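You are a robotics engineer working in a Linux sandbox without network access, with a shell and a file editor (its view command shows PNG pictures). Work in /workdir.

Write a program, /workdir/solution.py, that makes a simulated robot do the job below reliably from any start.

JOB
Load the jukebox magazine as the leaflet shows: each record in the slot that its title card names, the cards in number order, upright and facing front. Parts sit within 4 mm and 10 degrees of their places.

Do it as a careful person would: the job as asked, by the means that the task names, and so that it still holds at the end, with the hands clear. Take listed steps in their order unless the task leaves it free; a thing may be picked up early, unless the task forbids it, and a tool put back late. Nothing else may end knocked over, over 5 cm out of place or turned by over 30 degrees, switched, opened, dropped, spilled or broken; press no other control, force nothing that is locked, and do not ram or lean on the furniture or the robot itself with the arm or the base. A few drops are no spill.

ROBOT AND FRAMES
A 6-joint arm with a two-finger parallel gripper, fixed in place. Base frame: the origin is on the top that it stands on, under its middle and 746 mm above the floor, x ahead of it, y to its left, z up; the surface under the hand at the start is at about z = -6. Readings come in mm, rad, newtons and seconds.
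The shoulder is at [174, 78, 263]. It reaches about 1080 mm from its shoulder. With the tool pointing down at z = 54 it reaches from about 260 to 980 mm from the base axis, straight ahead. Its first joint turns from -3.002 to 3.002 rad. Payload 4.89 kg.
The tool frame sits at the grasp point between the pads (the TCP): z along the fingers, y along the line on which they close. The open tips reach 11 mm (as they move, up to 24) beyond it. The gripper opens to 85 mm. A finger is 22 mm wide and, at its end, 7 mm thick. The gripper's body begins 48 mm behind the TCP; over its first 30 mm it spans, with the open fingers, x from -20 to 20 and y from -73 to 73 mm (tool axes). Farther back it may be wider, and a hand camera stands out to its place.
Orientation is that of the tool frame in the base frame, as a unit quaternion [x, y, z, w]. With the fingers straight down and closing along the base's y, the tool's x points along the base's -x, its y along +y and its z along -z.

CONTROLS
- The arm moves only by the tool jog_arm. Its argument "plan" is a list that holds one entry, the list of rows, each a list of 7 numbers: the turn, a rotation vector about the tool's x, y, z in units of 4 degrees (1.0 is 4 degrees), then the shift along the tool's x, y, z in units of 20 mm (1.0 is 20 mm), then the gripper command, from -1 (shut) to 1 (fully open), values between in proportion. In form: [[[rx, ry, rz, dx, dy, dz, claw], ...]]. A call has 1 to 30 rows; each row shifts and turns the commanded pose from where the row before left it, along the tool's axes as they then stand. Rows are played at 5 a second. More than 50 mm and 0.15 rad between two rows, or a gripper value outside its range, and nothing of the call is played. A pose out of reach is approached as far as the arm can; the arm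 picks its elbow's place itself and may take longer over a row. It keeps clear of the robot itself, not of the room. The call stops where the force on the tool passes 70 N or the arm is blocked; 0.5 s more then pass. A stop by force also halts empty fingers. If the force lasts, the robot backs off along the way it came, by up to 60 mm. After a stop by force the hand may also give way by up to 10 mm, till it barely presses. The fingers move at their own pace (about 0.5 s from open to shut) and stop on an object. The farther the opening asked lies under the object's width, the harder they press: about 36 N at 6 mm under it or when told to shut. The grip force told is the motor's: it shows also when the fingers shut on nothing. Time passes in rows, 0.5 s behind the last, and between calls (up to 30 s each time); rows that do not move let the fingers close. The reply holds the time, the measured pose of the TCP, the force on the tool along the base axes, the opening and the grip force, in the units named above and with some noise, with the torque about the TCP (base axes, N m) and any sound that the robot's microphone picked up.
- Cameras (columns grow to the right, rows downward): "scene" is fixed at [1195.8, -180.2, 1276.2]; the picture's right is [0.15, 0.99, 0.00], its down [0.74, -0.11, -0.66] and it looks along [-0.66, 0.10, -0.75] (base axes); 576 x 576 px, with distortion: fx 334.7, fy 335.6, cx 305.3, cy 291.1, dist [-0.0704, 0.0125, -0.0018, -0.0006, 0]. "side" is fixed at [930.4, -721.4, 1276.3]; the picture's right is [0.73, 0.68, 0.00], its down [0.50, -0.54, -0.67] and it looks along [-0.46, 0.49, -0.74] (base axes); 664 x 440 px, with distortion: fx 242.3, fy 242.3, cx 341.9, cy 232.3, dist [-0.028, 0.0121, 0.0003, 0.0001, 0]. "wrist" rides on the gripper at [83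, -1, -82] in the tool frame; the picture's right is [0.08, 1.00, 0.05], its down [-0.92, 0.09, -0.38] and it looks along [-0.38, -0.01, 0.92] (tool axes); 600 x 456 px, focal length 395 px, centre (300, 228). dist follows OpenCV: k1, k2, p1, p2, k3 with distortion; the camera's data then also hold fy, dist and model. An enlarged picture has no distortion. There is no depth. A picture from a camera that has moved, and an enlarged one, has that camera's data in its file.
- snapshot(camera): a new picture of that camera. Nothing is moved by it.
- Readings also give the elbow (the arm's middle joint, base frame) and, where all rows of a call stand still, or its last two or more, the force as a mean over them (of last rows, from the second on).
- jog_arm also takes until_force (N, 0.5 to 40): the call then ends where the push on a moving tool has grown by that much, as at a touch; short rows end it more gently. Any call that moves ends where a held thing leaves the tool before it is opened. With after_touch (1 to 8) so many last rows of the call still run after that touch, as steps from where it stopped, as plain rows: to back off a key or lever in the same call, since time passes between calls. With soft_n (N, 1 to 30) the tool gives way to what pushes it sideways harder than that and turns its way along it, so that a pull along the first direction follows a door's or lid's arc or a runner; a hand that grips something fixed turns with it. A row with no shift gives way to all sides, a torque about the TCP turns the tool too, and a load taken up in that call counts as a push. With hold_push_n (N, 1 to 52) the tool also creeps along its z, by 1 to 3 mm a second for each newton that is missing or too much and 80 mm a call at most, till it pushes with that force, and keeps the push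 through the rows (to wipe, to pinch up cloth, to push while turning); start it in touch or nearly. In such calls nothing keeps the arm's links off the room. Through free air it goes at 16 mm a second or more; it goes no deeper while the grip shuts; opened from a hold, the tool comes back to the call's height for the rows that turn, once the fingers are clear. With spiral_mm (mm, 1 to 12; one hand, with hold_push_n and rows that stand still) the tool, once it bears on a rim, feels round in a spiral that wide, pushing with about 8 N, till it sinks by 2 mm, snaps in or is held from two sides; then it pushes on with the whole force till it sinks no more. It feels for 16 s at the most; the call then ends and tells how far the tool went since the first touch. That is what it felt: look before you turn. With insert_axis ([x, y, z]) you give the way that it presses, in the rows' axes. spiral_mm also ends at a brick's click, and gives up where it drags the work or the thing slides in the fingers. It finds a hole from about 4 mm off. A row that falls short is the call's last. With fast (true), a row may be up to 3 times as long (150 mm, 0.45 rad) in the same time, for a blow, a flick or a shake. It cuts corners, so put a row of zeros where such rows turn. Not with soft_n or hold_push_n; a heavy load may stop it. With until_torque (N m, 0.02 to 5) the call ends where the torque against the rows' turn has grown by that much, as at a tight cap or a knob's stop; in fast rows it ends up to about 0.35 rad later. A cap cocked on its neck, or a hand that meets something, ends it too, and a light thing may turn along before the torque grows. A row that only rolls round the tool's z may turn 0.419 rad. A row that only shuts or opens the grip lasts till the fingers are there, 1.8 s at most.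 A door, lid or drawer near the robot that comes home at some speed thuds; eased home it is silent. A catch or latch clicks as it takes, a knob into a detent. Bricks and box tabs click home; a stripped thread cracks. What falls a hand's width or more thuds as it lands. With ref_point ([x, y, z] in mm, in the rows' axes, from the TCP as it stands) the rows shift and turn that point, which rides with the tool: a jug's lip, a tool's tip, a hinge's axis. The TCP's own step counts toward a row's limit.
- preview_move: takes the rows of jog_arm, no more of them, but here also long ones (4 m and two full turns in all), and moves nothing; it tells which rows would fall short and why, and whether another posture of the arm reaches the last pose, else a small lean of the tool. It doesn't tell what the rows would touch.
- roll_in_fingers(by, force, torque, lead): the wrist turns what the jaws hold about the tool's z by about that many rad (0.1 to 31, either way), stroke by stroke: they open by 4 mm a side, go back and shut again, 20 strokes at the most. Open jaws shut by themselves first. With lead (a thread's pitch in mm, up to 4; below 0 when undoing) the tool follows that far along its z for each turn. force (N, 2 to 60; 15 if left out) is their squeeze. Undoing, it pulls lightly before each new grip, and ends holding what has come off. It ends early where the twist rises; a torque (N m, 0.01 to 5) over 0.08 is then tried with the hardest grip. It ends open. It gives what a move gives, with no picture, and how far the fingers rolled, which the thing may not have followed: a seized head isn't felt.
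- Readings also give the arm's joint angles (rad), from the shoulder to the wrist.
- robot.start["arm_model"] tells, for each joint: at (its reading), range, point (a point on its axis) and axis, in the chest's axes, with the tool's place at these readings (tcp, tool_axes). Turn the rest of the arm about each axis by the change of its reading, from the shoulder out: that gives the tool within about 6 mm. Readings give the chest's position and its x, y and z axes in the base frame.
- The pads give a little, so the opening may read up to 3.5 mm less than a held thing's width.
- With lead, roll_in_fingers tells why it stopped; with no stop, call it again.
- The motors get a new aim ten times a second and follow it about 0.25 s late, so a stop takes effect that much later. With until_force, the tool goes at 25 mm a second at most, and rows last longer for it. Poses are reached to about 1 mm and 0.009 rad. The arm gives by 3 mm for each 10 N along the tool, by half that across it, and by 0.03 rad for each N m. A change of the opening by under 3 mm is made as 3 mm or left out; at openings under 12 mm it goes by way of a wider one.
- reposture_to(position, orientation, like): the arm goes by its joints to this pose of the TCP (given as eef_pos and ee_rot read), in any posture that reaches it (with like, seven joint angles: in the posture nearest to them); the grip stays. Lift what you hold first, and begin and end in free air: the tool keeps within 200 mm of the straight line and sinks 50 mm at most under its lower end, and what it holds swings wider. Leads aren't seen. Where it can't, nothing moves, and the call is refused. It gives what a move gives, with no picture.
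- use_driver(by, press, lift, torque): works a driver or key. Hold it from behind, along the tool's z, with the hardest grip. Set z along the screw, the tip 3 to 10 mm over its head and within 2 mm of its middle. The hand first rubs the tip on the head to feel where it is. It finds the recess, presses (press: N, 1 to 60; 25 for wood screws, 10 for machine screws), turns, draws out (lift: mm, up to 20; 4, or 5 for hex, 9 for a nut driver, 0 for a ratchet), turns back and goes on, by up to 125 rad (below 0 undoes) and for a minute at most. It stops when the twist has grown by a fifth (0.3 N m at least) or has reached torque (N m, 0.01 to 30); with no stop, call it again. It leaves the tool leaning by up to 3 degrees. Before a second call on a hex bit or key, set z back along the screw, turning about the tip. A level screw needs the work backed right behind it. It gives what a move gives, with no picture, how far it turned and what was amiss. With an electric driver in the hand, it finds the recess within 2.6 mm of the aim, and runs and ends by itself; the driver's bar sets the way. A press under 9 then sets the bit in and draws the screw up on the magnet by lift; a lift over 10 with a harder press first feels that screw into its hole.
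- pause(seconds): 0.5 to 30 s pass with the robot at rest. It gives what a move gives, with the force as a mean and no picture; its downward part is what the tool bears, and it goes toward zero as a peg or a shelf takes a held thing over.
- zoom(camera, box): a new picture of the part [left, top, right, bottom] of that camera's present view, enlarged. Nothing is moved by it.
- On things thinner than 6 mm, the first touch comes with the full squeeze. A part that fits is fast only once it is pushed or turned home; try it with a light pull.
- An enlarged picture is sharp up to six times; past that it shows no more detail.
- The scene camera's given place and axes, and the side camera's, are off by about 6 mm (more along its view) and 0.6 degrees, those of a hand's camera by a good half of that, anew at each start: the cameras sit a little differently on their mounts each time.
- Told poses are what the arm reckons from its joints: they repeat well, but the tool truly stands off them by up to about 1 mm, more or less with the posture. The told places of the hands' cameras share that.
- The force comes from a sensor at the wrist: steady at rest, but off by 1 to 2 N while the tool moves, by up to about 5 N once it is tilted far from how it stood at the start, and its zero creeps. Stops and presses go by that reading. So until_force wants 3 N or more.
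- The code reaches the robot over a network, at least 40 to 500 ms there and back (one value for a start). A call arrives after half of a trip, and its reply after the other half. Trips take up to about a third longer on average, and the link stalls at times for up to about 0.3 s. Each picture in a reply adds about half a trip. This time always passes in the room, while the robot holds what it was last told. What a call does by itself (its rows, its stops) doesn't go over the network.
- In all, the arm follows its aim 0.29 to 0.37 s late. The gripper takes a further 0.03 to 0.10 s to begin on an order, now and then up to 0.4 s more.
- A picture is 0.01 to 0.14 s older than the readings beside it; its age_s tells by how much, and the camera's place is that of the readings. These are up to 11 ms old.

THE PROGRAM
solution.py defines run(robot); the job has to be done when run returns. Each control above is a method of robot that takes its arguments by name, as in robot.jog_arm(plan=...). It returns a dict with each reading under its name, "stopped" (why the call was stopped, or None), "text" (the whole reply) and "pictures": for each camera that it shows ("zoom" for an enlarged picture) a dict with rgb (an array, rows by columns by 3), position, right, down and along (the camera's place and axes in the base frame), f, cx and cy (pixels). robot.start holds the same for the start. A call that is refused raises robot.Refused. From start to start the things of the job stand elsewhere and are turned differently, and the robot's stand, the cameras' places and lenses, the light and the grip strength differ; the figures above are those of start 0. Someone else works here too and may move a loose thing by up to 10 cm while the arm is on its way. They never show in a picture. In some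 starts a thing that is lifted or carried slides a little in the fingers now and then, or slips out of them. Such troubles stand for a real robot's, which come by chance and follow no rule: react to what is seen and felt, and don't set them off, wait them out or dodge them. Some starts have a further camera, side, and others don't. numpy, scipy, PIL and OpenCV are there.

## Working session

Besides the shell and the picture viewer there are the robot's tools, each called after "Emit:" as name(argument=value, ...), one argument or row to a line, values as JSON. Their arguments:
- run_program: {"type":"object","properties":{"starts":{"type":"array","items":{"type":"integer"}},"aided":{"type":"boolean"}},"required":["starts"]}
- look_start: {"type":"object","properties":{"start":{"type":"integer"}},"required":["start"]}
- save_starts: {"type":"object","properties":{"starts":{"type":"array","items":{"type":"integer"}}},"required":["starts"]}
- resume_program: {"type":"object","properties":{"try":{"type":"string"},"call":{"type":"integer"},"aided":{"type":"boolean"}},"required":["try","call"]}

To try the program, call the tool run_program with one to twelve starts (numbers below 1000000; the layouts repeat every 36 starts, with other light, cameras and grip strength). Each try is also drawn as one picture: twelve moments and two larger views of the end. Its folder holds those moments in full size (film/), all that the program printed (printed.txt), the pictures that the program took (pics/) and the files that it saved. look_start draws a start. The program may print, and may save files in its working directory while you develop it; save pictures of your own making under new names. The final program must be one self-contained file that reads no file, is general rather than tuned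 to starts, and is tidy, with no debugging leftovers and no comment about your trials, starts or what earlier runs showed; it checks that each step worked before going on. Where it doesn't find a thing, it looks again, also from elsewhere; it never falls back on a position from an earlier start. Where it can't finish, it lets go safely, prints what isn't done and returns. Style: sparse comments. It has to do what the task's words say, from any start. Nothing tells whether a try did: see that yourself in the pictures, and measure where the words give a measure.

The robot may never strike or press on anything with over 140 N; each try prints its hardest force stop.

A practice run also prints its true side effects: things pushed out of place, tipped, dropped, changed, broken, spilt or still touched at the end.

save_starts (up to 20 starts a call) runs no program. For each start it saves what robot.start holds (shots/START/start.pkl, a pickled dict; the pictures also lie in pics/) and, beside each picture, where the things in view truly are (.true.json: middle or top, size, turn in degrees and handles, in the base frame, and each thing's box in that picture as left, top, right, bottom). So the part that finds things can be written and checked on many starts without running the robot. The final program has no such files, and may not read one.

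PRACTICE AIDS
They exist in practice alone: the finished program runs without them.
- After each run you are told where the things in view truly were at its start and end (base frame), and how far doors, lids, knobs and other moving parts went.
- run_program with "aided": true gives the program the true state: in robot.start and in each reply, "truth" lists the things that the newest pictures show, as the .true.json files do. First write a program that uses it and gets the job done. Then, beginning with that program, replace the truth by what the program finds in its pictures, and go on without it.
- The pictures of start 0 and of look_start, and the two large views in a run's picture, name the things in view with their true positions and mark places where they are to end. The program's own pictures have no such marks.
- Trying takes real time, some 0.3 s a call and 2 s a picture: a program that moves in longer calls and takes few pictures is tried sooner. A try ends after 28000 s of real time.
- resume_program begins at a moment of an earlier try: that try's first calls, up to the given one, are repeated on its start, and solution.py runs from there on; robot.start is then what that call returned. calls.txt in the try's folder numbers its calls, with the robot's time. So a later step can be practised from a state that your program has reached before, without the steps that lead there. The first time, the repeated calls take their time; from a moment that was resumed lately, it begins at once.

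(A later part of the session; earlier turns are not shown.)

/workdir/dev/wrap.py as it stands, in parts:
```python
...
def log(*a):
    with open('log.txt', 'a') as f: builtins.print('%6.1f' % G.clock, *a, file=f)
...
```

Emit:
run_program(
  starts=[9,1,12],
  aided=true,
)

```text
start 9: the program ran to its end; ended at 1923 s after 1176 calls; force stops 1, the hardest at 70 N; side effects: none; picture: runs/016_start9/film.png
truly, at the start (base frame, mm): red record middle [791.0, -348.0, 94.0], turned 134.0 degrees; red title card middle [451.0, 12.0, 22.0], turned 134.0 degrees; yellow record middle [896.0, -287.0, 94.0], turned 134.0 degrees; yellow title card middle [458.0, 159.0, 22.0], turned 134.0 degrees; green record middle [721.0, -388.0, 94.0], turned 134.0 degrees; green title card middle [490.0, 49.0, 22.0], turned 134.0 degrees; blue record middle [826.0, -328.0, 94.0], turned 134.0 degrees; blue title card middle [381.0, 84.0, 22.0], turned 134.0 degrees; orange record middle [755.0, -369.0, 94.0], turned 134.0 degrees; orange title card middle [419.0, 122.0, 22.0], turned 134.0 degrees; purple record middle [860.0, -308.0, 94.0], turned 134.0 degrees; purple title card middle [528.0, 86.0, 22.0], turned 134.0 degrees
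truly, at the end (base frame, mm): red record middle [791.0, -348.0, 94.0], turned 134.0 degrees; red title card middle [652.0, 251.0, -3.0], turned -88.0 degrees; yellow record middle [896.0, -287.0, 94.0], turned 134.0 degrees; yellow title card middle [614.0, 245.0, -3.0], turned 93.0 degrees; green record middle [721.0, -388.0, 94.0], turned 134.0 degrees; green title card middle [605.0, 190.0, -1.0], turned -43.0 degrees; blue record middle [826.0, -328.0, 94.0], turned 134.0 degrees; blue title card middle [381.0, 84.0, 22.0], turned 134.0 degrees; orange record middle [755.0, -369.0, 94.0], turned 134.0 degrees; orange title card middle [419.0, 122.0, 22.0], turned 134.0 degrees; purple record middle [860.0, -308.0, 94.0], turned 134.0 degrees; purple title card middle [530.0, 88.0, 22.0], turned 134.0 degrees; record magazine middle [610.0, -127.0, 27.0], turned 139.0 degrees

start 1: the program ran to its end; ended at 949 s after 567 calls; force stops 1, the hardest at 78 N; side effects: the hand isn't clear of jm card3; picture: runs/016_start1/film.png
truly, at the start (base frame, mm): red record middle [742.0, -210.0, 98.0], turned 141.0 degrees; red title card middle [362.0, 104.0, 24.0], turned 141.0 degrees; yellow record middle [841.0, -136.0, 98.0], turned 141.0 degrees; yellow title card middle [351.0, 255.0, 24.0], turned 141.0 degrees; green record middle [675.0, -261.0, 98.0], turned 141.0 degrees; green title card middle [397.0, 147.0, 24.0], turned 141.0 degrees; blue record middle [775.0, -186.0, 98.0], turned 141.0 degrees; blue title card middle [281.0, 170.0, 24.0], turned 141.0 degrees; orange record middle [708.0, -236.0, 98.0], turned 141.0 degrees; orange title card middle [316.0, 212.0, 24.0], turned 141.0 degrees; purple record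 middle [807.0, -161.0, 98.0], turned 141.0 degrees; purple title card middle [431.0, 189.0, 24.0], turned 141.0 degrees; magazine leaflet middle [403.0, -312.0, 139.0], turned 136.0 degrees; record magazine middle [551.0, -17.0, 29.0], turned 139.0 degrees
truly, at the end (base frame, mm): red record middle [742.0, -210.0, 98.0], turned 141.0 degrees; red title card middle [587.0, 78.0, 22.0], turned 140.0 degrees; yellow record middle [841.0, -136.0, 98.0], turned 141.0 degrees; yellow title card middle [598.0, 28.0, 50.0], turned 139.0 degrees; green record middle [675.0, -261.0, 98.0], turned 141.0 degrees; green title card middle [360.0, 147.0, 13.0], turned 130.0 degrees; blue record middle [775.0, -186.0, 98.0], turned 141.0 degrees; blue title card middle [280.0, 169.0, 24.0], turned 141.0 degrees; orange record middle [708.0, -236.0, 98.0], turned 141.0 degrees; orange title card middle [318.0, 215.0, 24.0], turned 141.0 degrees; purple record middle [807.0, -161.0, 98.0], turned 141.0 degrees; purple title card middle [431.0, 190.0, 24.0], turned 141.0 degrees; record magazine middle [555.0, -21.0, 29.0], turned 139.0 degrees

start 12: the program ran to its end; ended at 2111 s after 1291 calls; force stops 0; side effects: none; picture: runs/016_start12/film.png
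truly, at the start (base frame, mm): red record middle [369.0, -750.0, 109.0], turned 94.0 degrees; red title card middle [337.0, -262.0, 29.0], turned 94.0 degrees; yellow record middle [281.0, -735.0, 109.0], turned -86.0 degrees; yellow title card middle [447.0, -143.0, 29.0], turned 94.0 degrees; green record middle [499.0, -773.0, 109.0], turned -86.0 degrees; green title card middle [396.0, -258.0, 29.0], turned 94.0 degrees; blue record middle [412.0, -758.0, 109.0], turned 94.0 degrees; blue title card middle [329.0, -151.0, 29.0], turned 94.0 degrees; orange record middle [324.0, -742.0, 109.0], turned 94.0 degrees; orange title card middle [388.0, -147.0, 29.0], turned 94.0 degrees; purple record middle [456.0, -766.0, 109.0], turned 94.0 degrees; purple title card middle [455.0, -254.0, 29.0], turned 94.0 degrees; record magazine middle [366.0, -477.0, 34.0], turned 93.0 degrees
truly, at the end (base frame, mm): red record middle [369.0, -750.0, 109.0], turned 94.0 degrees; red title card middle [557.0, -528.0, 2.0], turned 1.0 degrees; yellow record middle [281.0, -735.0, 109.0], turned -86.0 degrees; yellow title card middle [672.0, -195.0, 2.0], turned -113.0 degrees; green record middle [499.0, -773.0, 109.0], turned -86.0 degrees; green title card middle [596.0, -191.0, 2.0], turned 94.0 degrees; blue record middle [412.0, -758.0, 109.0], turned 94.0 degrees; blue title card middle [329.0, -151.0, 29.0], turned 94.0 degrees; orange record middle [324.0, -742.0, 109.0], turned 94.0 degrees; orange title card middle [388.0, -147.0, 29.0], turned 94.0 degrees; purple record middle [456.0, -766.0, 109.0], turned 94.0 degrees; purple title card middle [455.0, -254.0, 29.0], turned 94.0 degrees; record magazine middle [366.0, -477.0, 34.0], turned 93.0 degrees
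```

```bash
cd /workdir; cat > dev/lg.sh <<'E'
#!/bin/bash
grep -vE "refit|found|guess|calib|chose None|inspect" /workdir/runs/$1/log.txt | sed -E 's/ +/ /g; s/home\[[^]]*\]//; s/\[ /[/g; s/\. /  /g; s/ +/ /g' | cut -c1-${2:-150}
E
chmod +x dev/lg.sh; dev/lg.sh 016_start9 | head -32; echo; dev/lg.sh 016_start12 | head -20; echo; dev/lg.sh 016_start1 | head -50
```

```text
 68.0 chose (0, 2) [-0.2 -5.9 -0.1] 20 [13.3 -0.1 16 ]
 78.3 took 3.2 3.0 [-1.1 -0.5 0.2] inhand [-13.7 -0.6 24.3] tilt 0
 82.2 DROPPED red card
 82.2 LOAD red card
 105.3 LOCATED red card H [-51.6 -28.9 8.6] up [0.3 10 -0 ] err [1.2 1.3 0 ] at [209.2 -41.5 -52.8] tilt 90 yaw -5
 107.9 DRAG
 149.3 LOCATED red card H [104.6 -26.1 8.2] up [-0.1 10 -0.7] err [0.7 0.4 -0.3] at [364.9 -53.2 -52.8] tilt 90 yaw -5
 151.9 chose (0, 2) [175.3 -49 5.8] 49 None
 168.4 took 37.2 37.1 [1.3 -1.1 0.7] inhand [9.4 0.4 37.6] tilt 90
 168.4 LAY
 168.4 chose (14, 64) [179.8 52.3 -0 ] 49 None
 176.2 over (array([1.4, -2.2, 0.9]), [23.0, 101.0])
 211.9 LOCATED red card printed H [-24.9 -192.3 2.3] up [0 -10 0.6] err [1.2 0.5 -0.1] at [222.3 -206.9 -59 ] tilt 90 yaw 177
 214.7 chose (0, 1) [178.2 -49.8 5.2] 49 None
 231.1 took 36.8 37.1 [0.8 -0.8 3.5] inhand [4.9 0.4 39.4] tilt 89
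 231.1 STAND
 231.1 chose (0, 1) [-89.8 40.1 0 ] 49 None
 235.4 STOP _run/load/fetch/stand/set_down/glide/move/travel stopped in row 19: the held thing left the tool; the commanded pose is now the measured o
 235.4 PRINT red card: it slipped out of the fingers
 264.9 LOCATED red card printed H [-177.4 -123.5 2 ] up [0.1 -10 0.5] err [0.8 0.8 -0.3] at [76.1 -125.7 -59 ] tilt 90 yaw -127
 267.6 chose (46, 440) [-121.4 -0.8 0 ] 49 None
 282.5 took 37.2 37.2 [-1.1 0.7 4.4] inhand [-33.9 -0.3 20.4] tilt 90
 282.5 LAY
 282.5 chose (0, 64) [-0.1 -0.1 -3 ] 49 None
 289.7 over (array([-1.4, -0.5, 0 ]), [23.0, 29.0])
 319.2 LOCATED red card printed H [-1.2 -191.2 2.4] up [0 -10 -0.6] err [0.4 0.5 0.1] at [245.3 -208.5 -59 ] tilt 90 yaw -4
 321.9 chose (0, 1) [4.7 -49.9 -5.1] 49 None
 333.5 took 37.2 37.1 [-2 0.6 3.3] inhand [5.8 -0.3 40.8] tilt 91
 333.5 STAND
 333.5 chose (0, 1) [-90.5 40.2 -0.2] 49 None
 342.1 over (array([-0.2, -0.6, 0.9]), [31.0, 109.0])
 346.9 PRINT red card: the arm did not get there (stopped in row 20: the force on the tool changed by as much as was asked; the commanded pose now lie

 69.4 chose (0, 2) [-0.3 -6 -0.2] 20 [13.3 -0.1 16 ]
 80.0 took 3.6 3.0 [-0 -0.1 0.1] inhand [-14 0.1 27.2] tilt 0
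 86.1 DROPPED red card
 86.1 LOAD red card
 111.4 LOCATED red card H [-312.4 -133.8 1.5] up [-0.3 10 0.1] err [0.2 -0.3 0.4] at [-57 -134.7 -58.1] tilt 90 yaw -92
 114.3 chose (0, 2) [87.6 -48.3 -1.2] 53 None
 118.5 NOTE out of reach, approached as far as the arm can: row 10 (row 10: joint 3 at its end (1 is at the shoulder); short by 4.0 mm and 0.122 rad)
 118.5 PRINT red card: the arm did not get there (out of reach)
 120.7 NOTE out of reach, approached as far as the arm can: row 1 (row 1: joint 3 at its end (1 is at the shoulder); short by 4.0 mm and 0.0 rad)
 145.3 LOCATED red card H [-312.4 -133.7 1.4] up [-0.3 10 -0 ] err [0.2 -0.3 0.2] at [-57.1 -134.6 -58.1] tilt 90 yaw -92
 148.2 chose (0, 2) [86.7 -48.3 0.2] 53 None
 152.4 NOTE out of reach, approached as far as the arm can: row 10 (row 10: joint 3 at its end (1 is at the shoulder); short by 3.0 mm and 0.105 rad)
 152.4 PRINT red card: the arm did not get there (out of reach)
 154.9 NOTE out of reach, approached as far as the arm can: row 2 (row 2: joint 3 at its end (1 is at the shoulder); short by 7.0 mm and 0.0 rad)
 181.2 LOCATED red card H [-312.2 -133.9 1.8] up [0.3 10 0.1] err [0.3 -0.1 0.6] at [-57.1 -134.6 -58.1] tilt 90 yaw -92
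 184.1 chose (1, 2) [86.3 -48.3 0.9] 53 None
 188.3 NOTE out of reach, approached as far as the arm can: row 10 (row 10: joint 3 at its end (1 is at the shoulder); short by 3.0 mm and 0.105 rad)
 188.3 PRINT red card: the arm did not get there (out of reach)
 190.7 NOTE out of reach, approached as far as the arm can: row 2 (row 2: joint 3 at its end (1 is at the shoulder); short by 7.0 mm and 0.0 rad)
 214.9 LOCATED red card H [-312.2 -133.9 1.7] up [0.3 10 0.1] err [0.3 -0.1 0.6] at [-57.1 -134.6 -58.1] tilt 90 yaw -92

 73.7 chose (0, 2) [-0.3 -5.9 0.3] 20 [13.3 -0.1 16 ]
 83.7 took 3.1 3.0 [0 -0 0.9] inhand [-13.9 0.1 26.2] tilt 0
 87.7 MOVED record magazine [551.0, -17.0, 29.0] [555.0, -21.0, 29.0]
 88.8 DROPPED red card
 88.8 LOAD red card
 166.4 NOTE out of reach, approached as far as the arm can: row 17 (row 17: joint 3 at its end (1 is at the shoulder); short by 24.0 mm and 0.0 rad)
 167.3 NOTE out of reach, approached as far as the arm can: row 1 (row 1: joint 3 at its end (1 is at the shoulder); short by 36.0 mm and 0.0 rad)
 185.6 chose (0, 1) [0.1 -0 -0.3] 20 [-13.3 0 16 ]
 195.5 took 3.1 3.0 [-0.2 -0.1 0.9] inhand [13.9 -0.6 27.4] tilt 0
 200.0 DROPPED yellow card
 200.0 LOAD yellow card
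 223.2 LOCATED yellow card printed H [-99.1 -72.8 23.9] up [0 -3.9 9.2] err [0.3 0.1 -0.3] at [184.2 -55.5 -36.3] tilt 22 yaw -83
 225.9 chose (1, 90) [-85.1 -0.1 -23.2] 20 [13.3 0 16 ]
 238.1 took 3.1 3.0 [-0.9 0.3 1.5] inhand [-14.2 0 27.1] tilt 23
 238.1 REGRIP
 251.4 held [-1.2 -0.8] true [0.2 -0.6 0.2] 1
 254.9 took 3.1 3.0 [-0.6 0.1 0.5] inhand [11 -0.2 27.1] tilt 0
 262.4 held [-2.6 0.8] true [-2.2 0.1 0.2] 0
 269.0 press [0 -0.6 8.8] [0.7 -0.1 1.2]
 272.4 press [0.1 -0.2 4.1] [-0.2 0.3 -0 ]
 273.9 lowered True [0.3 -0.2 1.2] inhand [11.4 0.2 27.3] tilt 1
 284.2 CHECK yellow card True sup 0.82 [-0.4 0.3 -0 ] [1.7 0.1 -0.6] true [-0.2 1.2 0.2] tilt 3 yaw 0
 287.2 chose (0, 2) [0.1 5.7 0.3] 20 [-13.3 0.1 16 ]
 297.5 took 3.1 3.0 [-0.6 -0.1 0.8] inhand [13.7 0.7 26.5] tilt 0
 301.7 DROPPED green card
 301.7 LOAD green card
 325.4 LOCATED green card printed H [-55.9 19.8 16.1] up [0 -8.9 -4.6] err [0.4 -0.3 -0.1] at [224.4 37.8 -44.2] tilt 116 yaw 1
 328.0 DRAG
 370.6 LOCATED green card printed H [-30.6 22.9 15.9] up [0.1 -9 -4.4] err [-0.2 -0.7 -0.3] at [249.3 41.1 -44.2] tilt 114 yaw -5
 373.2 DRAG
 414.8 LOCATED green card printed H [-23.7 23.4 16.2] up [0.6 -9.3 -3.5] err [0.2 -0.8 -0 ] at [256.5 42 -44.2] tilt 109 yaw -8
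 417.6 DRAG
 457.7 LOCATED green card printed H [-23.6 22.9 16.5] up [0.7 -9.3 -3.5] err [0.5 -0.3 0.3] at [256.5 42 -44.2] tilt 109 yaw -8
 460.4 chose (79, 440) [169.5 -21.9 0.5] 43 None
 474.5 PRINT green card: a finger came down on something
 506.8 LOCATED green card printed H [-23.5 23.2 16.5] up [0.7 -9.4 -3.5] err [0.2 -0.4 0.3] at [256.5 42 -44.2] tilt 109 yaw -8
 509.5 chose (79, 440) [169.6 -21.9 0.3] 43 None
 524.1 PRINT green card: a finger came down on something
 556.8 LOCATED green card printed H [-23.5 23.3 16.1] up [0.6 -9.4 -3.5] err [0.2 -0.5 -0.1] at [256.5 42 -44.2] tilt 109 yaw -8
 559.5 DRAG
 600.5 LOCATED green card printed H [-23.5 22.7 16.5] up [0.7 -9.3 -3.5] err [0.5 -1.1 0.3] at [257.1 41.2 -44.2] tilt 109 yaw -9
 603.2 chose (76, 440) [-10.8 -30 -0.4] 43 None
 611.0 PRINT green card: the arm did not get there (stopped in row 7: the force on the tool changed by as much as was asked; the commanded pose now li
 637.4 LOCATED green card printed H [-23.2 22.8 16.6] up [0.7 -9.3 -3.5] err [0.2 0.1 0.4] at [256.5 41.9 -44.2] tilt 109 yaw -9
 640.0 chose (79, 440) [169.1 -22 0.4] 43 None
 654.8 PRINT green card: a finger came down on something
 687.3 LOCATED green card printed H [-23.5 23.4 16.3] up [0.6 -9.4 -3.5] err [0.1 -0.6 0.1] at [256.5 42 -44.2] tilt 109 yaw -8
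 689.9 DRAG
 731.9 LOCATED green card printed H [-23.6 23.1 16.5] up [0.7 -9.3 -3.5] err [0.3 -0.4 0.2] at [256.5 42 -44.2] tilt 109 yaw -9
 734.5 chose (79, 440) [169.3 -22 0.5] 43 None
```

```bash
cd /workdir && ls && wc -l src/* dev/* && cat src/a_head.py src/m_arm.py
```

```text
dev
pics
runs
shots
solution.py
src
start0
    106 src/a_head.py
    106 src/b_mag.py
    115 src/c_rec.py
     76 src/d_card.py
     75 src/e_fall.py
     58 src/k_room.py
    129 src/m_arm.py
    284 src/p_site.py
    315 src/q_job.py
     16 dev/S.py
    264 dev/aided.py
     63 dev/base.py
      3 dev/build.sh
      1 dev/cal.pkl
     42 dev/expA.py
     31 dev/expB.py
     15 dev/expC.py
     20 dev/expD.py
     21 dev/fall.py
     15 dev/fallen.pkl
     44 dev/geo1.py
     24 dev/geo2.py
     15 dev/io_.py
      2 dev/lg.sh
    101 dev/lib.py
   3481 dev/m1.png
   3083 dev/m2.png
     16 dev/mont.py
    353 dev/old_p_job.py
      9 dev/show.py
      2 dev/t.py
     26 dev/t1.py
     17 dev/t2.py
     18 dev/t3.py
     16 dev/t4.py
      6 dev/t5.py
     15 dev/t6.py
     19 dev/t7.py
     18 dev/t8.py
     14 dev/tab.py
    356 dev/truths.pkl
    110 dev/wrap.py
      1 dev/x0.npy
   9501 total
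"""Loads the jukebox magazine: the records into their slots, then the title cards into the rails."""
from collections import namedtuple

import cv2
import numpy as np
from scipy import ndimage
from scipy.optimize import least_squares, linear_sum_assignment
from scipy.spatial.transform import Rotation as Rot

UP = np.array([0.0, 0.0, 1.0])


class Trouble(Exception):
    """A step did not work."""


class Lost(Trouble):
    """A part is nowhere to be seen."""


def unit(v):
    return np.asarray(v, float) / np.linalg.norm(v, axis=-1, keepdims=True)


def wrap(angle):
    return (angle + np.pi) % (2 * np.pi) - np.pi


def about_z(angle):
    c, s = np.cos(angle), np.sin(angle)
    return np.array([[c, -s, 0], [s, c, 0], [0, 0, 1.0]])


def heading(v):
    return np.arctan2(v[1], v[0])


def grid(xs, ys, zs):
    return np.squeeze(np.stack(np.meshgrid(xs, ys, zs, indexing='ij'), -1)).astype(float)


class Frame:
    """Place, axes and scale of a thing; calling it maps model points to the base frame."""

    def __init__(self, origin, axes, scale=1.0):
        self.origin, self.scale = np.array(origin, float), scale
        self.axes = axes if np.ndim(axes) else about_z(axes)
        self.yaw = heading(self.axes[:, 0])

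    def __call__(self, *point):
        return self.origin + self.scale * np.squeeze(point) @ self.axes.T

    def __add__(self, shift):
        return Frame(self.origin + shift, self.axes, self.scale)

    def at_height(self, z):
        return self + (z - self.origin[2]) * UP

    def local(self, points):
        return (points - self.origin) @ self.axes / self.scale

    def turned(self, *rotation):
        return Frame(self.origin, self.axes @ Rot.from_rotvec(rotation).as_matrix(), self.scale)

    def carried(self, before, after):
        """Where this frame is once the frame that it rides on has moved."""
        turn = after.axes @ before.axes.T
        return Frame(after.origin + turn @ (self.origin - before.origin), turn @ self.axes, self.scale)


class View:
    """A picture with its camera; mount is the camera's offset from its told pose."""

    def __init__(self, picture, mount):
        self.rgb = picture['rgb'].astype(np.float32)
        self.told = np.array(picture['position'], float)
        self.told_axes = Rot.from_matrix(np.column_stack([picture[k] for k in ('right', 'down', 'along')])).as_matrix()
        self.f, self.middle = picture['f'], np.array([picture['cx'], picture['cy']]) - 0.5
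        self.remount(mount)

    def remount(self, mount):
        self.eye = self.told + self.told_axes @ mount[:3]
        self.axes = self.told_axes @ Rot.from_rotvec(mount[3:]).as_matrix()

    def project(self, points):
        d = (points - self.eye) @ self.axes
        return d[..., :2] / np.maximum(d[..., 2:], 1) * self.f + self.middle

    def on_plane(self, pixels, point, normal=UP):
        rays = np.insert((pixels - self.middle) / self.f, 2, 1, axis=-1) @ self.axes.T
        return self.eye + rays * ((point - self.eye) @ normal / (rays @ normal))[..., None]

    def pixel_size(self, point):
        return (point - self.eye) @ self.axes[:, 2] / self.f

    def at(self, pixels, image=None):
        """Interpolated values at these pixels, NaN outside the picture."""
        image = self.rgb if image is None else image
        flat = pixels.reshape(-1, 2).astype(np.float32)
        padded = np.resize(flat, (len(flat) // 1024 + 1, 1024, 2))
        values = cv2.remap(image, padded, None, cv2.INTER_LINEAR, borderValue=(np.nan,) * 4)
        return values.reshape((-1,) + image.shape[2:])[:len(flat)].reshape(pixels.shape[:-1] + image.shape[2:])

    def sample(self, points, image=None):
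        return self.at(self.project(points), image)


TIP = 24.0  # how far the shut fingers reach beyond the TCP


def tool_axes(head, pitch=0.0, roll=0.0):
    """Fingers down, with the camera toward head; pitch leans the wrist to the camera's side."""
    return Rot.from_euler('ZYX', [head, pitch, np.pi + roll]).as_matrix()


def face_grasp(part, x, z, lean=0.0):
    """Tool pose with the fingertips on the two faces of a part, at this point of it."""
    axes = part.axes @ tool_axes(0, lean)
    return Frame(part(x, 0, z) - TIP * axes[:, 2], axes)


class Arm:
    def __init__(self, robot):
        self.robot = robot
        self.claw, self.held_width = 1.0, 0.0
        self.pivot = np.array(robot.start['arm_model']['point'][0], float)
        self.read(robot.start)
        self.aim = self.pose

    def read(self, reply):
        self.pose = Frame(reply['eef_pos'], Rot.from_quat(reply['ee_rot']).as_matrix())
        self.force = np.array(reply.get('mean force', reply['contact_force']), float)
        self.width, self.stopped = reply['grip_width'], reply.get('stopped')
        if self.held_width and (self.width < 0.4 * self.held_width or 'left the tool' in str(self.stopped)):
            self.held_width, self.aim = 0.0, self.pose
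            raise Trouble('it slipped out of the fingers')

    def easy_head(self, place):
        """The heading at which the last joint is in the middle of its range."""
        d = place - self.pivot
        return np.pi + heading(d) - np.arcsin(min(1, 135 / np.hypot(d[0], d[1])))

    def coordinates(self, pose):
        head, pitch, roll = Rot.from_matrix(pose.axes * [1, -1, -1]).as_euler('ZYX')
        easy = self.easy_head(pose(0, 0, -242))
        return np.r_[pose.origin, easy + wrap(head - easy), pitch, roll]

    def path(self, stops, step, turn=0.12):
        """The poses from the present aim through the stops, and the rows that lead to them."""
        poses, here = [self.aim], self.coordinates(self.aim)
        for there in map(self.coordinates, stops):
            way = there - here
            count = int(np.ceil(max(np.linalg.norm(way[:3]) / step, np.linalg.norm(way[3:]) / turn, 1)))
            poses += [Frame(p[:3], tool_axes(*p[3:])) for p in np.linspace(here, there, count + 1)[1:]]
            here = there
        rows = [[*Rot.from_matrix(a.axes.T @ b.axes).as_rotvec(degrees=True) / 4, *a.local(b.origin) / 20, self.claw]
                for a, b in zip(poses, poses[1:])]
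        return poses[1:], np.array(rows).tolist()

    def reaches(self, *stops):
        return 'would fall short' not in self.robot.preview_move(plan=[self.path(stops, 300, 0.8)[1]])['text']

    def travel(self, *stops, step=45.0, **options):
        """Goes through the poses in straight lines; tells whether the last was reached."""
        poses, rows = self.path(stops, step)
        for first in range(0, len(rows), 30):
            self.aim = poses[first:first + 30][-1]
            self.read(self.robot.jog_arm(plan=[rows[first:first + 30]], **options))
            twist = Rot.from_matrix(self.aim.axes.T @ self.pose.axes).magnitude()
            if self.stopped or np.linalg.norm(self.pose.origin - self.aim.origin) > 5 or twist > 0.04:
                self.aim = self.pose
                return False
        return True

    def move(self, *stops, **options):
        if not self.travel(*stops, **options):
            raise Trouble(f'the arm did not get there ({self.stopped or "out of reach"})')

    def fly(self, pose):
        """Goes as near to a pose in free air as it can, swinging wide if the robot's own body is in the way."""
        if not self.travel(pose) and not self.stopped:
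            wide = self.aim + 110 * unit((self.aim.origin - self.pivot) * [1, 1, 0])
            self.travel(wide, Frame(wide.origin, pose.axes), pose)
        if self.stopped:
            raise Trouble(f'the arm was stopped ({self.stopped})')

    def rest(self):
        self.read(self.robot.pause(seconds=0.5))
        return self.force

    def settle(self):
        """Rests in free air and takes the arm's standing error into account from here on."""
        self.rest()
        twist = Rot.from_matrix(self.aim.axes.T @ self.pose.axes).as_rotvec()
        self.aim = Frame((self.aim.origin + self.pose.origin) / 2, self.aim.axes @ Rot.from_rotvec(twist / 2).as_matrix())
        return self.force

    def touch(self, limit, force=4):
        """Feels its way toward a pose until something is met."""
        if self.travel(limit, step=1.5, until_force=force) or not self.stopped:
            raise Trouble('nothing was felt where something should be')
        return self.pose

    def lower(self, seat, margin):
        """Lowers the held part until it bears within margin of its seat, stepping aside as a chamfer pushes it."""
        free = self.settle()
        for _ in range(6):
            height = self.touch(seat + -6 * UP).origin[2]
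            if height - seat.origin[2] < margin:
                return True
            self.move(self.aim + -2.5 * UP)
            push = self.rest() - free
            if np.hypot(*push[:2]) > 1.2:
                seat += 0.8 * unit(push * [1, 1, 0])
                self.move(seat.at_height(height + 3))
            elif push[2] > 3:
                break
        return False

    def open(self, opening):
        self.claw, self.held_width = opening / 42.5 - 1, 0.0
        self.read(self.robot.jog_arm(plan=[[[0] * 6 + [self.claw]]]))

    def take(self, width):
        opening = max(width - 5, 0)
        self.open(opening)
        if not opening + 1 < self.width < width + 3:
            raise Trouble('the fingers did not close on it')
        self.held_width = self.width


    def withdraw(self):
        """Loosens the fingers and draws them back."""
        self.open(min(self.width + 7, 85))
        self.travel(self.aim + -30 * self.aim.axes[:, 2], step=6, until_force=20)
```

```bash
cd /workdir && cat src/q_job.py
```

```text
class RecordLoader:
    def __init__(self, site):
        self.site, self.arm, self.eyes = site, site.arm, site.eyes
        self.parts, self.locate, self.check = site.records, site.locate_record, site.check_record

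    @staticmethod
    def grasp(frame):
        lean, radius = 0.35, RECORD_RADIUS - 32 / frame.scale
        return face_grasp(frame, radius * np.sin(lean), radius * np.cos(lean), lean)

    def fetch(self, record):
        arm, grasp = self.arm, self.grasp(record.frame)
        arm.open(24 if abs(self.site.magazine.local(grasp.origin)[0]) > 130 else 12)
        arm.fly(grasp + -90 * grasp.axes[:, 2])
        rim = self.eyes.picture().sample(record.frame(RECORD_TOP.points[28:50, None] + grid(0, np.arange(-3, 3.1, 0.5), 0)))
        if likeness(rim, record.colour).max(1).mean() < 0.4:
            raise Trouble('it is no longer where it was')
        arm.move(grasp + -42 * grasp.axes[:, 2])
        arm.move(grasp, step=5, until_force=8)
        arm.take(2.0)

    def lift(self, record, *onward):
        """Lifts the record over the others, and carries it on at that height."""
        arm, seat = self.arm, self.site.seat(record)
        height = self.grasp(seat).origin[2] + 2 * RECORD_RADIUS * seat.scale + 45
        start = [arm.aim + rise * UP for rise in (10, 25, 45, 70) if arm.aim.origin[2] + rise < height]
        arm.move(*start, *(pose.at_height(height) for pose in (arm.aim, *onward)), step=40)

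    def put(self, frame):
        arm, seat = self.arm, self.grasp(frame)
        arm.move(seat.at_height(arm.aim.origin[2]), seat + 100 * UP, step=30)
        arm.travel(seat + 25 * UP, step=4, until_force=5)
        if not arm.lower(seat, 42):
            raise Trouble('it does not go into the slot')
        arm.open(9)
        arm.move(arm.aim + -45 * seat.axes[:, 2], step=15)

    def insert(self, record):
        site, magazine = self.site, self.site.magazine
        self.lift(record, Frame(magazine(record.place.origin[0] / 2, -30, 0), tool_axes(magazine.yaw - np.pi / 2, 0.05)))
        if not site.follow_magazine(self.eyes.picture(magazine.origin, 260)):
            site.refind_magazine(490)
        self.put(site.seat(record))

    def put_away(self, record):
        self.lift(record)
        self.put(record.home)


# A way to take a card: the tool's pose, the way it comes in, the opening before and after, and
# for a grasp by the faces its grip (place along the card, lean, depth).
Grasp = namedtuple('Grasp', 'pose way opening width grip')
DEPTH = 16


def grip_pose(frame, grip):
    x, lean, depth = grip
    return face_grasp(frame, x, CARD[2] / 2 - depth / frame.scale, lean)


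def by_faces(frame, grips, openings=(20, 10)):
    poses = [(grip_pose(frame, grip), grip) for grip in grips]
    return [Grasp(pose, pose.axes[:, 2], opening, CARD[1], grip) for opening in openings for pose, grip in poses]


def by_edges(frame, x, lean, spare, ease=0.0):
    """Fingertips beside the long edges of a card whose y points down; ease lets the hand stay more upright than the card."""
    slope = np.clip(np.arcsin(frame.axes[2, 2]), -ease, ease)
    level, width = frame.turned(np.pi / 2 - slope, 0, 0), frame.scale * (CARD[2] * np.cos(slope) + CARD[1] * abs(slope))
    axes = level.axes @ tool_axes(0, lean)
    corner = level(x, 0, CARD[1] / 2 - CARD[2] / 2 * abs(np.sin(slope)))
    pose = Frame(corner - axes @ [11 * np.sign(lean), 0, tip_reach(width + spare)], axes)
    return Grasp(pose, -level.axes[:, 2], width + spare, width, None)


class CardLoader:
    def __init__(self, site):
        self.site, self.arm, self.eyes = site, site.arm, site.eyes
        self.parts, self.locate, self.check = site.cards, site.locate_card, site.check_card
        self.bench = Frame(site.holder(0, -190, CARD[2] / 2), site.holder.axes, site.holder.scale)

    def grips(self, card):
        """Grips with which the hand, which is wider than the rails, comes down between two records."""
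        seat, records = self.site.seat(card), np.vstack([record_boxes(self.site.seat(record)) for record in self.site.records])
        grips = [(x, lean, DEPTH) for lean in sorted(np.arange(-8, 5) * 0.05, key=abs) for x in (CARD[0] / 6, -CARD[0] / 6)]
        room = {grip: min(6, clearance(hand_boxes(grip_pose(seat, grip), 10), records)) for grip in grips}
        return [grip for grip in sorted(grips, key=room.get, reverse=True) if room[grip] > max(room.values()) - 2]

    def room(self, grasp, obstacles):
        if grasp.pose.axes[2, 2] > -0.55 or abs(wrap(grasp.pose.yaw - self.arm.easy_head(grasp.pose(0, 0, -242)))) > 2.8:
            return -99
        return clearance(np.vstack([hand_boxes(grasp.pose + -back * grasp.way, grasp.opening) for back in (0, 15, 45)]), obstacles)

    def choose(self, card, grasps):
        """The first of the grasps with ample room, else the one with the most; None if none will do."""
        obstacles = self.site.obstacles(card)
        rooms = [min(3, round(self.room(grasp, obstacles))) for grasp in grasps]
        for i in sorted(range(len(grasps)), key=lambda i: -rooms[i])[:40]:
            pose, way = grasps[i][:2]
            if rooms[i] >= 1 and self.arm.reaches(pose + -45 * way, pose + 5 * way):
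                return grasps[i]
        return None

    def glide(self, card, goal):
        """Goes over to a pose no higher than the hand, and the card if it is held, must."""
        arm, obstacles = self.arm, self.site.obstacles(card)

        def free(pose):
            held = [card_box(card.frame.carried(arm.pose, pose))] if arm.held_width else []
            return clearance(np.vstack([hand_boxes(pose, arm.width), *held]), obstacles) > 12

        for height in max(arm.aim.origin[2], goal.origin[2]) + np.arange(0, 300, 15):
            stops = arm.aim.at_height(height), goal.at_height(height)
            if free(stops[0]) and all(map(free, [pose for pose in arm.path(stops, 20)[0] if pose.origin[2] > height - 1])):
                break
        start = arm.pose
        arm.move(*stops, goal, step=20 if arm.held_width else 35)
        if arm.held_width:
            card.frame = card.frame.carried(start, arm.pose)

    def grab(self, card, grasps):
        """Takes the card in one of these ways; tells whether any had room."""
        arm, grasp = self.arm, self.choose(card, grasps)
        if grasp is None:
            return False
        arm.open(grasp.opening)
        self.glide(card, grasp.pose + -45 * grasp.way)
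        rim = card.frame(grid(np.arange(-38, 39, 4), np.arange(-3, 3.1, 0.5), [18, -18]))
        if likeness(self.eyes.picture().sample(rim), card.colour).max((1, 2)).mean() < 0.2:
            raise Trouble('it is no longer where it was')
        arm.move(grasp.pose + -(grasp.grip[2] + 4 if grasp.grip else 6) * grasp.way, step=5, until_force=8)
        arm.travel(grasp.pose + (0 if grasp.grip else 6) * grasp.way, step=4 if grasp.grip else 1.5, until_force=5)
        if (arm.pose.origin - grasp.pose.origin) @ grasp.way < (-3 if grasp.grip else 0):
            raise Trouble('a finger came down on something')
        arm.take(grasp.width)
        card.grip = grasp.grip
        card.frame += grasp.pose.axes[:, 1] * grasp.pose.local(arm.pose.origin)[1]
        return True

    def fetch(self, card):
        """Takes the card upright, or brings a fallen card one step nearer to that."""
        frame, grips = card.frame, self.grips(card)
        self.arm.fly(Frame(frame.at_height(self.site.magazine(0, 0, 200)[2]).origin, tool_axes(self.bench.yaw, -0.2)))
        others = [(x, lean, depth) for depth in (DEPTH, 10, 6) for lean in (0, -0.35, 0.35, -0.7, -1.05) for x in (-CARD[0] / 6, CARD[0] / 6, -CARD[0] / 3)]
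        lying = [flip for flip in flipped(frame) if flip.axes[2, 1] <= 0]
        ends = lying[:1] if frame.axes[2, 1] < 0 else lying
        if card.printed and (self.grab(card, by_faces(frame, grips, (20,))) or self.grab(card, by_faces(frame, others))):
            if card.grip not in grips or frame.axes[2, 2] < 0.97:
                self.regrip(card)
        elif abs(frame.axes[2, 1]) > 0.99 and self.grab(card, [by_edges(end, -26, -0.87, 12) for end in ends]):
            (self.stand if card.printed else self.lay)(card)
        elif self.grab(card, [by_edges(flip, x, lean, spare, ease) for ease in (0, 0.35) for spare in (12, 6) for lean in (0, -0.45)
                              for x in (0, 16, -16, 32, -32) for flip in lying] + sum((by_faces(flip, others) for flip in flipped(frame)), [])):
            self.lay(card)
        else:
            self.drag(card)

    def set_down(self, card, frames):
        """Brings the held card just over the first of these places that has room; gives the tool's pose there."""
        opening = self.arm.width + 12
        put = self.choose(card, [Grasp(self.arm.pose.carried(card.frame, frame) + 5 * UP, -UP, opening, 0, None) for frame in frames])
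        if put is None:
            raise Trouble('there is no room to set it down')
        self.glide(card, put.pose + 25 * UP)
        self.arm.settle()
        return put.pose + -5 * UP

    def let_go(self):
        self.arm.open(self.arm.width + 12)
        self.arm.travel(self.arm.aim + -35 * self.arm.aim.axes[:, 2], step=7)

    def lay(self, card):
        """Lays the held card on the bare table, or lets it tip over there, face up if the hand allows."""
        frames = [self.bench.turned(0, 0, yaw).turned(*tilt * np.array(axis)).turned(side * np.pi / 2, 0, 0)
                  for side in (-1, 1) for yaw in (0, np.pi) for tilt in (0, 0.5, 1.0, 1.36)
                  for axis in ([1, 0, 0], [-1, 0, 0], [0, 1, 0], [0, -1, 0])]
        put = self.set_down(card, [frame.at_height(self.site.table + frame.scale * abs(frame.axes[2]) @ CARD / 2) for frame in frames])
        self.arm.travel(put + 2 * UP, step=3, until_force=5)
        self.let_go()

    def stand(self, card):
        """Stands a card that is held by its edges on end in a free slot of the holder, so that its faces can be taken."""
        holder, others = self.site.holder, np.array([other.frame.origin for other in self.parts if other is not card])
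        slots = [holder(x, y, 7.7 + CARD[0] / 2) for x, y in HOLDER_SLOTS]
        put = self.set_down(card, [Frame(slot, holder.axes, holder.scale).turned(0, np.pi / 2, 0) for slot in slots
                                   if np.linalg.norm(others - slot, axis=1).min() > 40])
        # The end passes over the slot's low front wall and slides down its high back wall.
        self.arm.move(*(put + holder.axes @ [0, y, z] * holder.scale for y, z in [(-4, 16), (-4, 10), (3, 10), (3, 5), (1, 1.5)]), step=2, until_force=8)
        self.let_go()

    def drag(self, card):
        """Slides the card under a fingertip to the nearest place where the fingers fit beside it."""
        arm, frame, obstacles, plans = self.arm, card.frame, self.site.obstacles(card), []
        flip = next(flip for flip in flipped(frame) if flip.axes[2, 1] <= 0)
        wedged = min(0, clearance(card_box(frame, 2), obstacles)) - 1
        yaws = [thing.yaw + quarter * np.pi / 2 for thing in (self.site.holder, self.site.magazine) for quarter in range(4)]
        for yaw in yaws:
            for head in (yaw, yaw + np.pi / 2, yaw - np.pi / 2):
                press = Frame(frame.origin + (TIP + 3 + 8 * np.hypot(*flip.axes[:2, 1])) * UP, tool_axes(head))
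                for length in range(0, 260, 10):
                    shift = about_z(yaw) @ [length, 0, 0]
                    if self.room(Grasp(press + shift, -UP, 0, 0, None), obstacles) < 1 or clearance(card_box(frame + shift, 2), obstacles) < wedged:
                        break
                    room = max(self.room(by_edges(flip + shift + 3 * UP, x, 0, 24, 0.35), obstacles) for x in (-16, 16))
                    plans.append((min(room, 3) - length / 200 if room > 0 else length / 200 - 9, length, press, shift))
                    if room >= 3 and length >= 30:
                        break
        _, _, press, shift = max((plan for plan in plans if plan[1] >= 30), key=lambda plan: plan[0], default=[None] * 4)
        if press is None:
            raise Trouble('the fingers cannot get at it')
        arm.open(0)
        self.glide(card, press + 45 * UP)
        arm.travel(press + 8 * UP, step=4, until_force=5)
        down = arm.touch(press + -20 * UP)
        arm.travel(down + shift, step=max(4, np.linalg.norm(shift) / 29), until_force=25, hold_push_n=6)
        card.frame += shift

    def end_offset(self, view, card, frame):
        """How far the card's end on the camera's side is from that of this frame, along and across the card."""
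        corner = min(grid(CARD[0] / 2, 0, [-CARD[2] / 2, CARD[2] / 2]), key=lambda corner: view.project(frame(corner))[1])
        xs, ys = np.arange(-14, 14, 0.2), np.arange(-6, 6.1, 0.2)
        colours, own = tint(np.nan_to_num(view.sample(frame(corner + grid(xs, ys, 0))))), tint(card.colour)
        colours = colours @ unit(own - own.mean())
        colours = np.maximum(colours - np.percentile(colours, 30, axis=1, keepdims=True), 0)
        amount = ndimage.gaussian_filter1d(colours.sum(1), 1.5)
        end = np.cumsum(amount - (0.7 * amount.min() + 0.3 * amount.max())).argmax()
        profile = colours[max(end - 20, 0):end + 1].sum(0) ** 2 + 1e-9
        return np.array([xs[end], profile @ ys / profile.sum(), 0])

    def regrip(self, card):
        """Stands the card on the table, which levels it, and shifts the loosened fingers to the right grip."""
        arm, stand = self.arm, grip_pose(self.bench, card.grip)
        self.glide(card, stand + 28 * UP)
        arm.touch(stand + -8 * UP, 12)
        arm.open(8)
        arm.travel(stand, step=3, until_force=8)
        along = self.end_offset(self.eyes.picture(), card, self.bench)[0]
        card.grip, card.frame = self.grips(card)[0], self.bench + along * self.bench.axes[:, 0]
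        arm.move(grip_pose(card.frame, card.grip), step=4, until_force=8)
        arm.take(CARD[1])

    def insert(self, card):
        site, arm, magazine = self.site, self.arm, self.site.magazine
        height = grip_pose(self.bench.at_height(site.holder(0, 0, 85)[2]), card.grip).origin[2]
        axes = tool_axes(magazine.yaw, card.grip[1])
        out = Frame(magazine(magazine.local(arm.aim.origin)[0], -125, 0), axes)
        station = Frame(magazine(10, -125, 0), tool_axes(magazine.yaw, 0, 0.27))
        arm.move(arm.aim + 8 * UP, arm.aim + 20 * UP, *(pose.at_height(height) for pose in (arm.aim, out, station)), step=35)
        if not site.follow_magazine(self.eyes.picture()):
            site.refind_magazine()
            station = Frame(site.magazine(0, -125, 310), axes)
            arm.move(station, station.at_height(height))
        hover = grip_pose(site.seat(card), card.grip).at_height(height)
        before = hover + -50 * site.magazine.axes[:, 1]
        arm.move(before, hover, step=25)
        view = self.eyes.picture()
        site.follow_magazine(view)
        seat = grip_pose(site.seat(card), card.grip)
        offset = self.end_offset(view, card, site.seat(card).carried(seat, arm.pose))
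        if abs(offset[0]) < 4:
            seat += site.magazine.axes @ (offset * [-0.6, -1, 0])
            arm.travel(seat + 15 * UP, step=4, until_force=5)
            if arm.lower(seat, 3.5):
                # On its way out the front finger tips the card against the pocket's back wall.
                arm.open(9)
                arm.move(*(arm.aim + site.magazine.axes @ [0, y, z] for y, z in [(1, 8), (5.5, 10), (5.5, 24)]), step=5)
                return
        arm.move(hover, before, step=20)
        card.frame = site.seat(card).carried(seat, arm.pose)
        self.regrip(card)
        raise Trouble('it had shifted in the fingers')

    put_away = lay


def load(loader, part):
    """Works on a part until it is seen in its place."""
    arm = loader.arm
    for _ in range(14):
        try:
            if not arm.held_width:
                if not part.known:
                    loader.locate(part)
                part.known = False
                if not part.done:
                    loader.fetch(part)
            if arm.held_width > 10:
                loader.put_away(part)
            elif arm.held_width:
                loader.insert(part)
                loader.check(part)
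        except Lost as trouble:
            print(f'{part.name}: {trouble}')
            return
        except Trouble as trouble:
            print(f'{part.name}: {trouble}')
            if not arm.held_width:
                part.frame = Frame(arm.pose.origin, part.frame.axes, part.frame.scale).at_height(part.home.origin[2])
                arm.withdraw()
        if part.done:
            return
    if arm.held_width:
        loader.put_away(part)


def run(robot):
    site = Site(robot)
    site.find_magazine()
    site.survey_cards()
    site.survey_records()
    for loader in RecordLoader(site), CardLoader(site):
        for part in loader.parts:
            load(loader, part)
```

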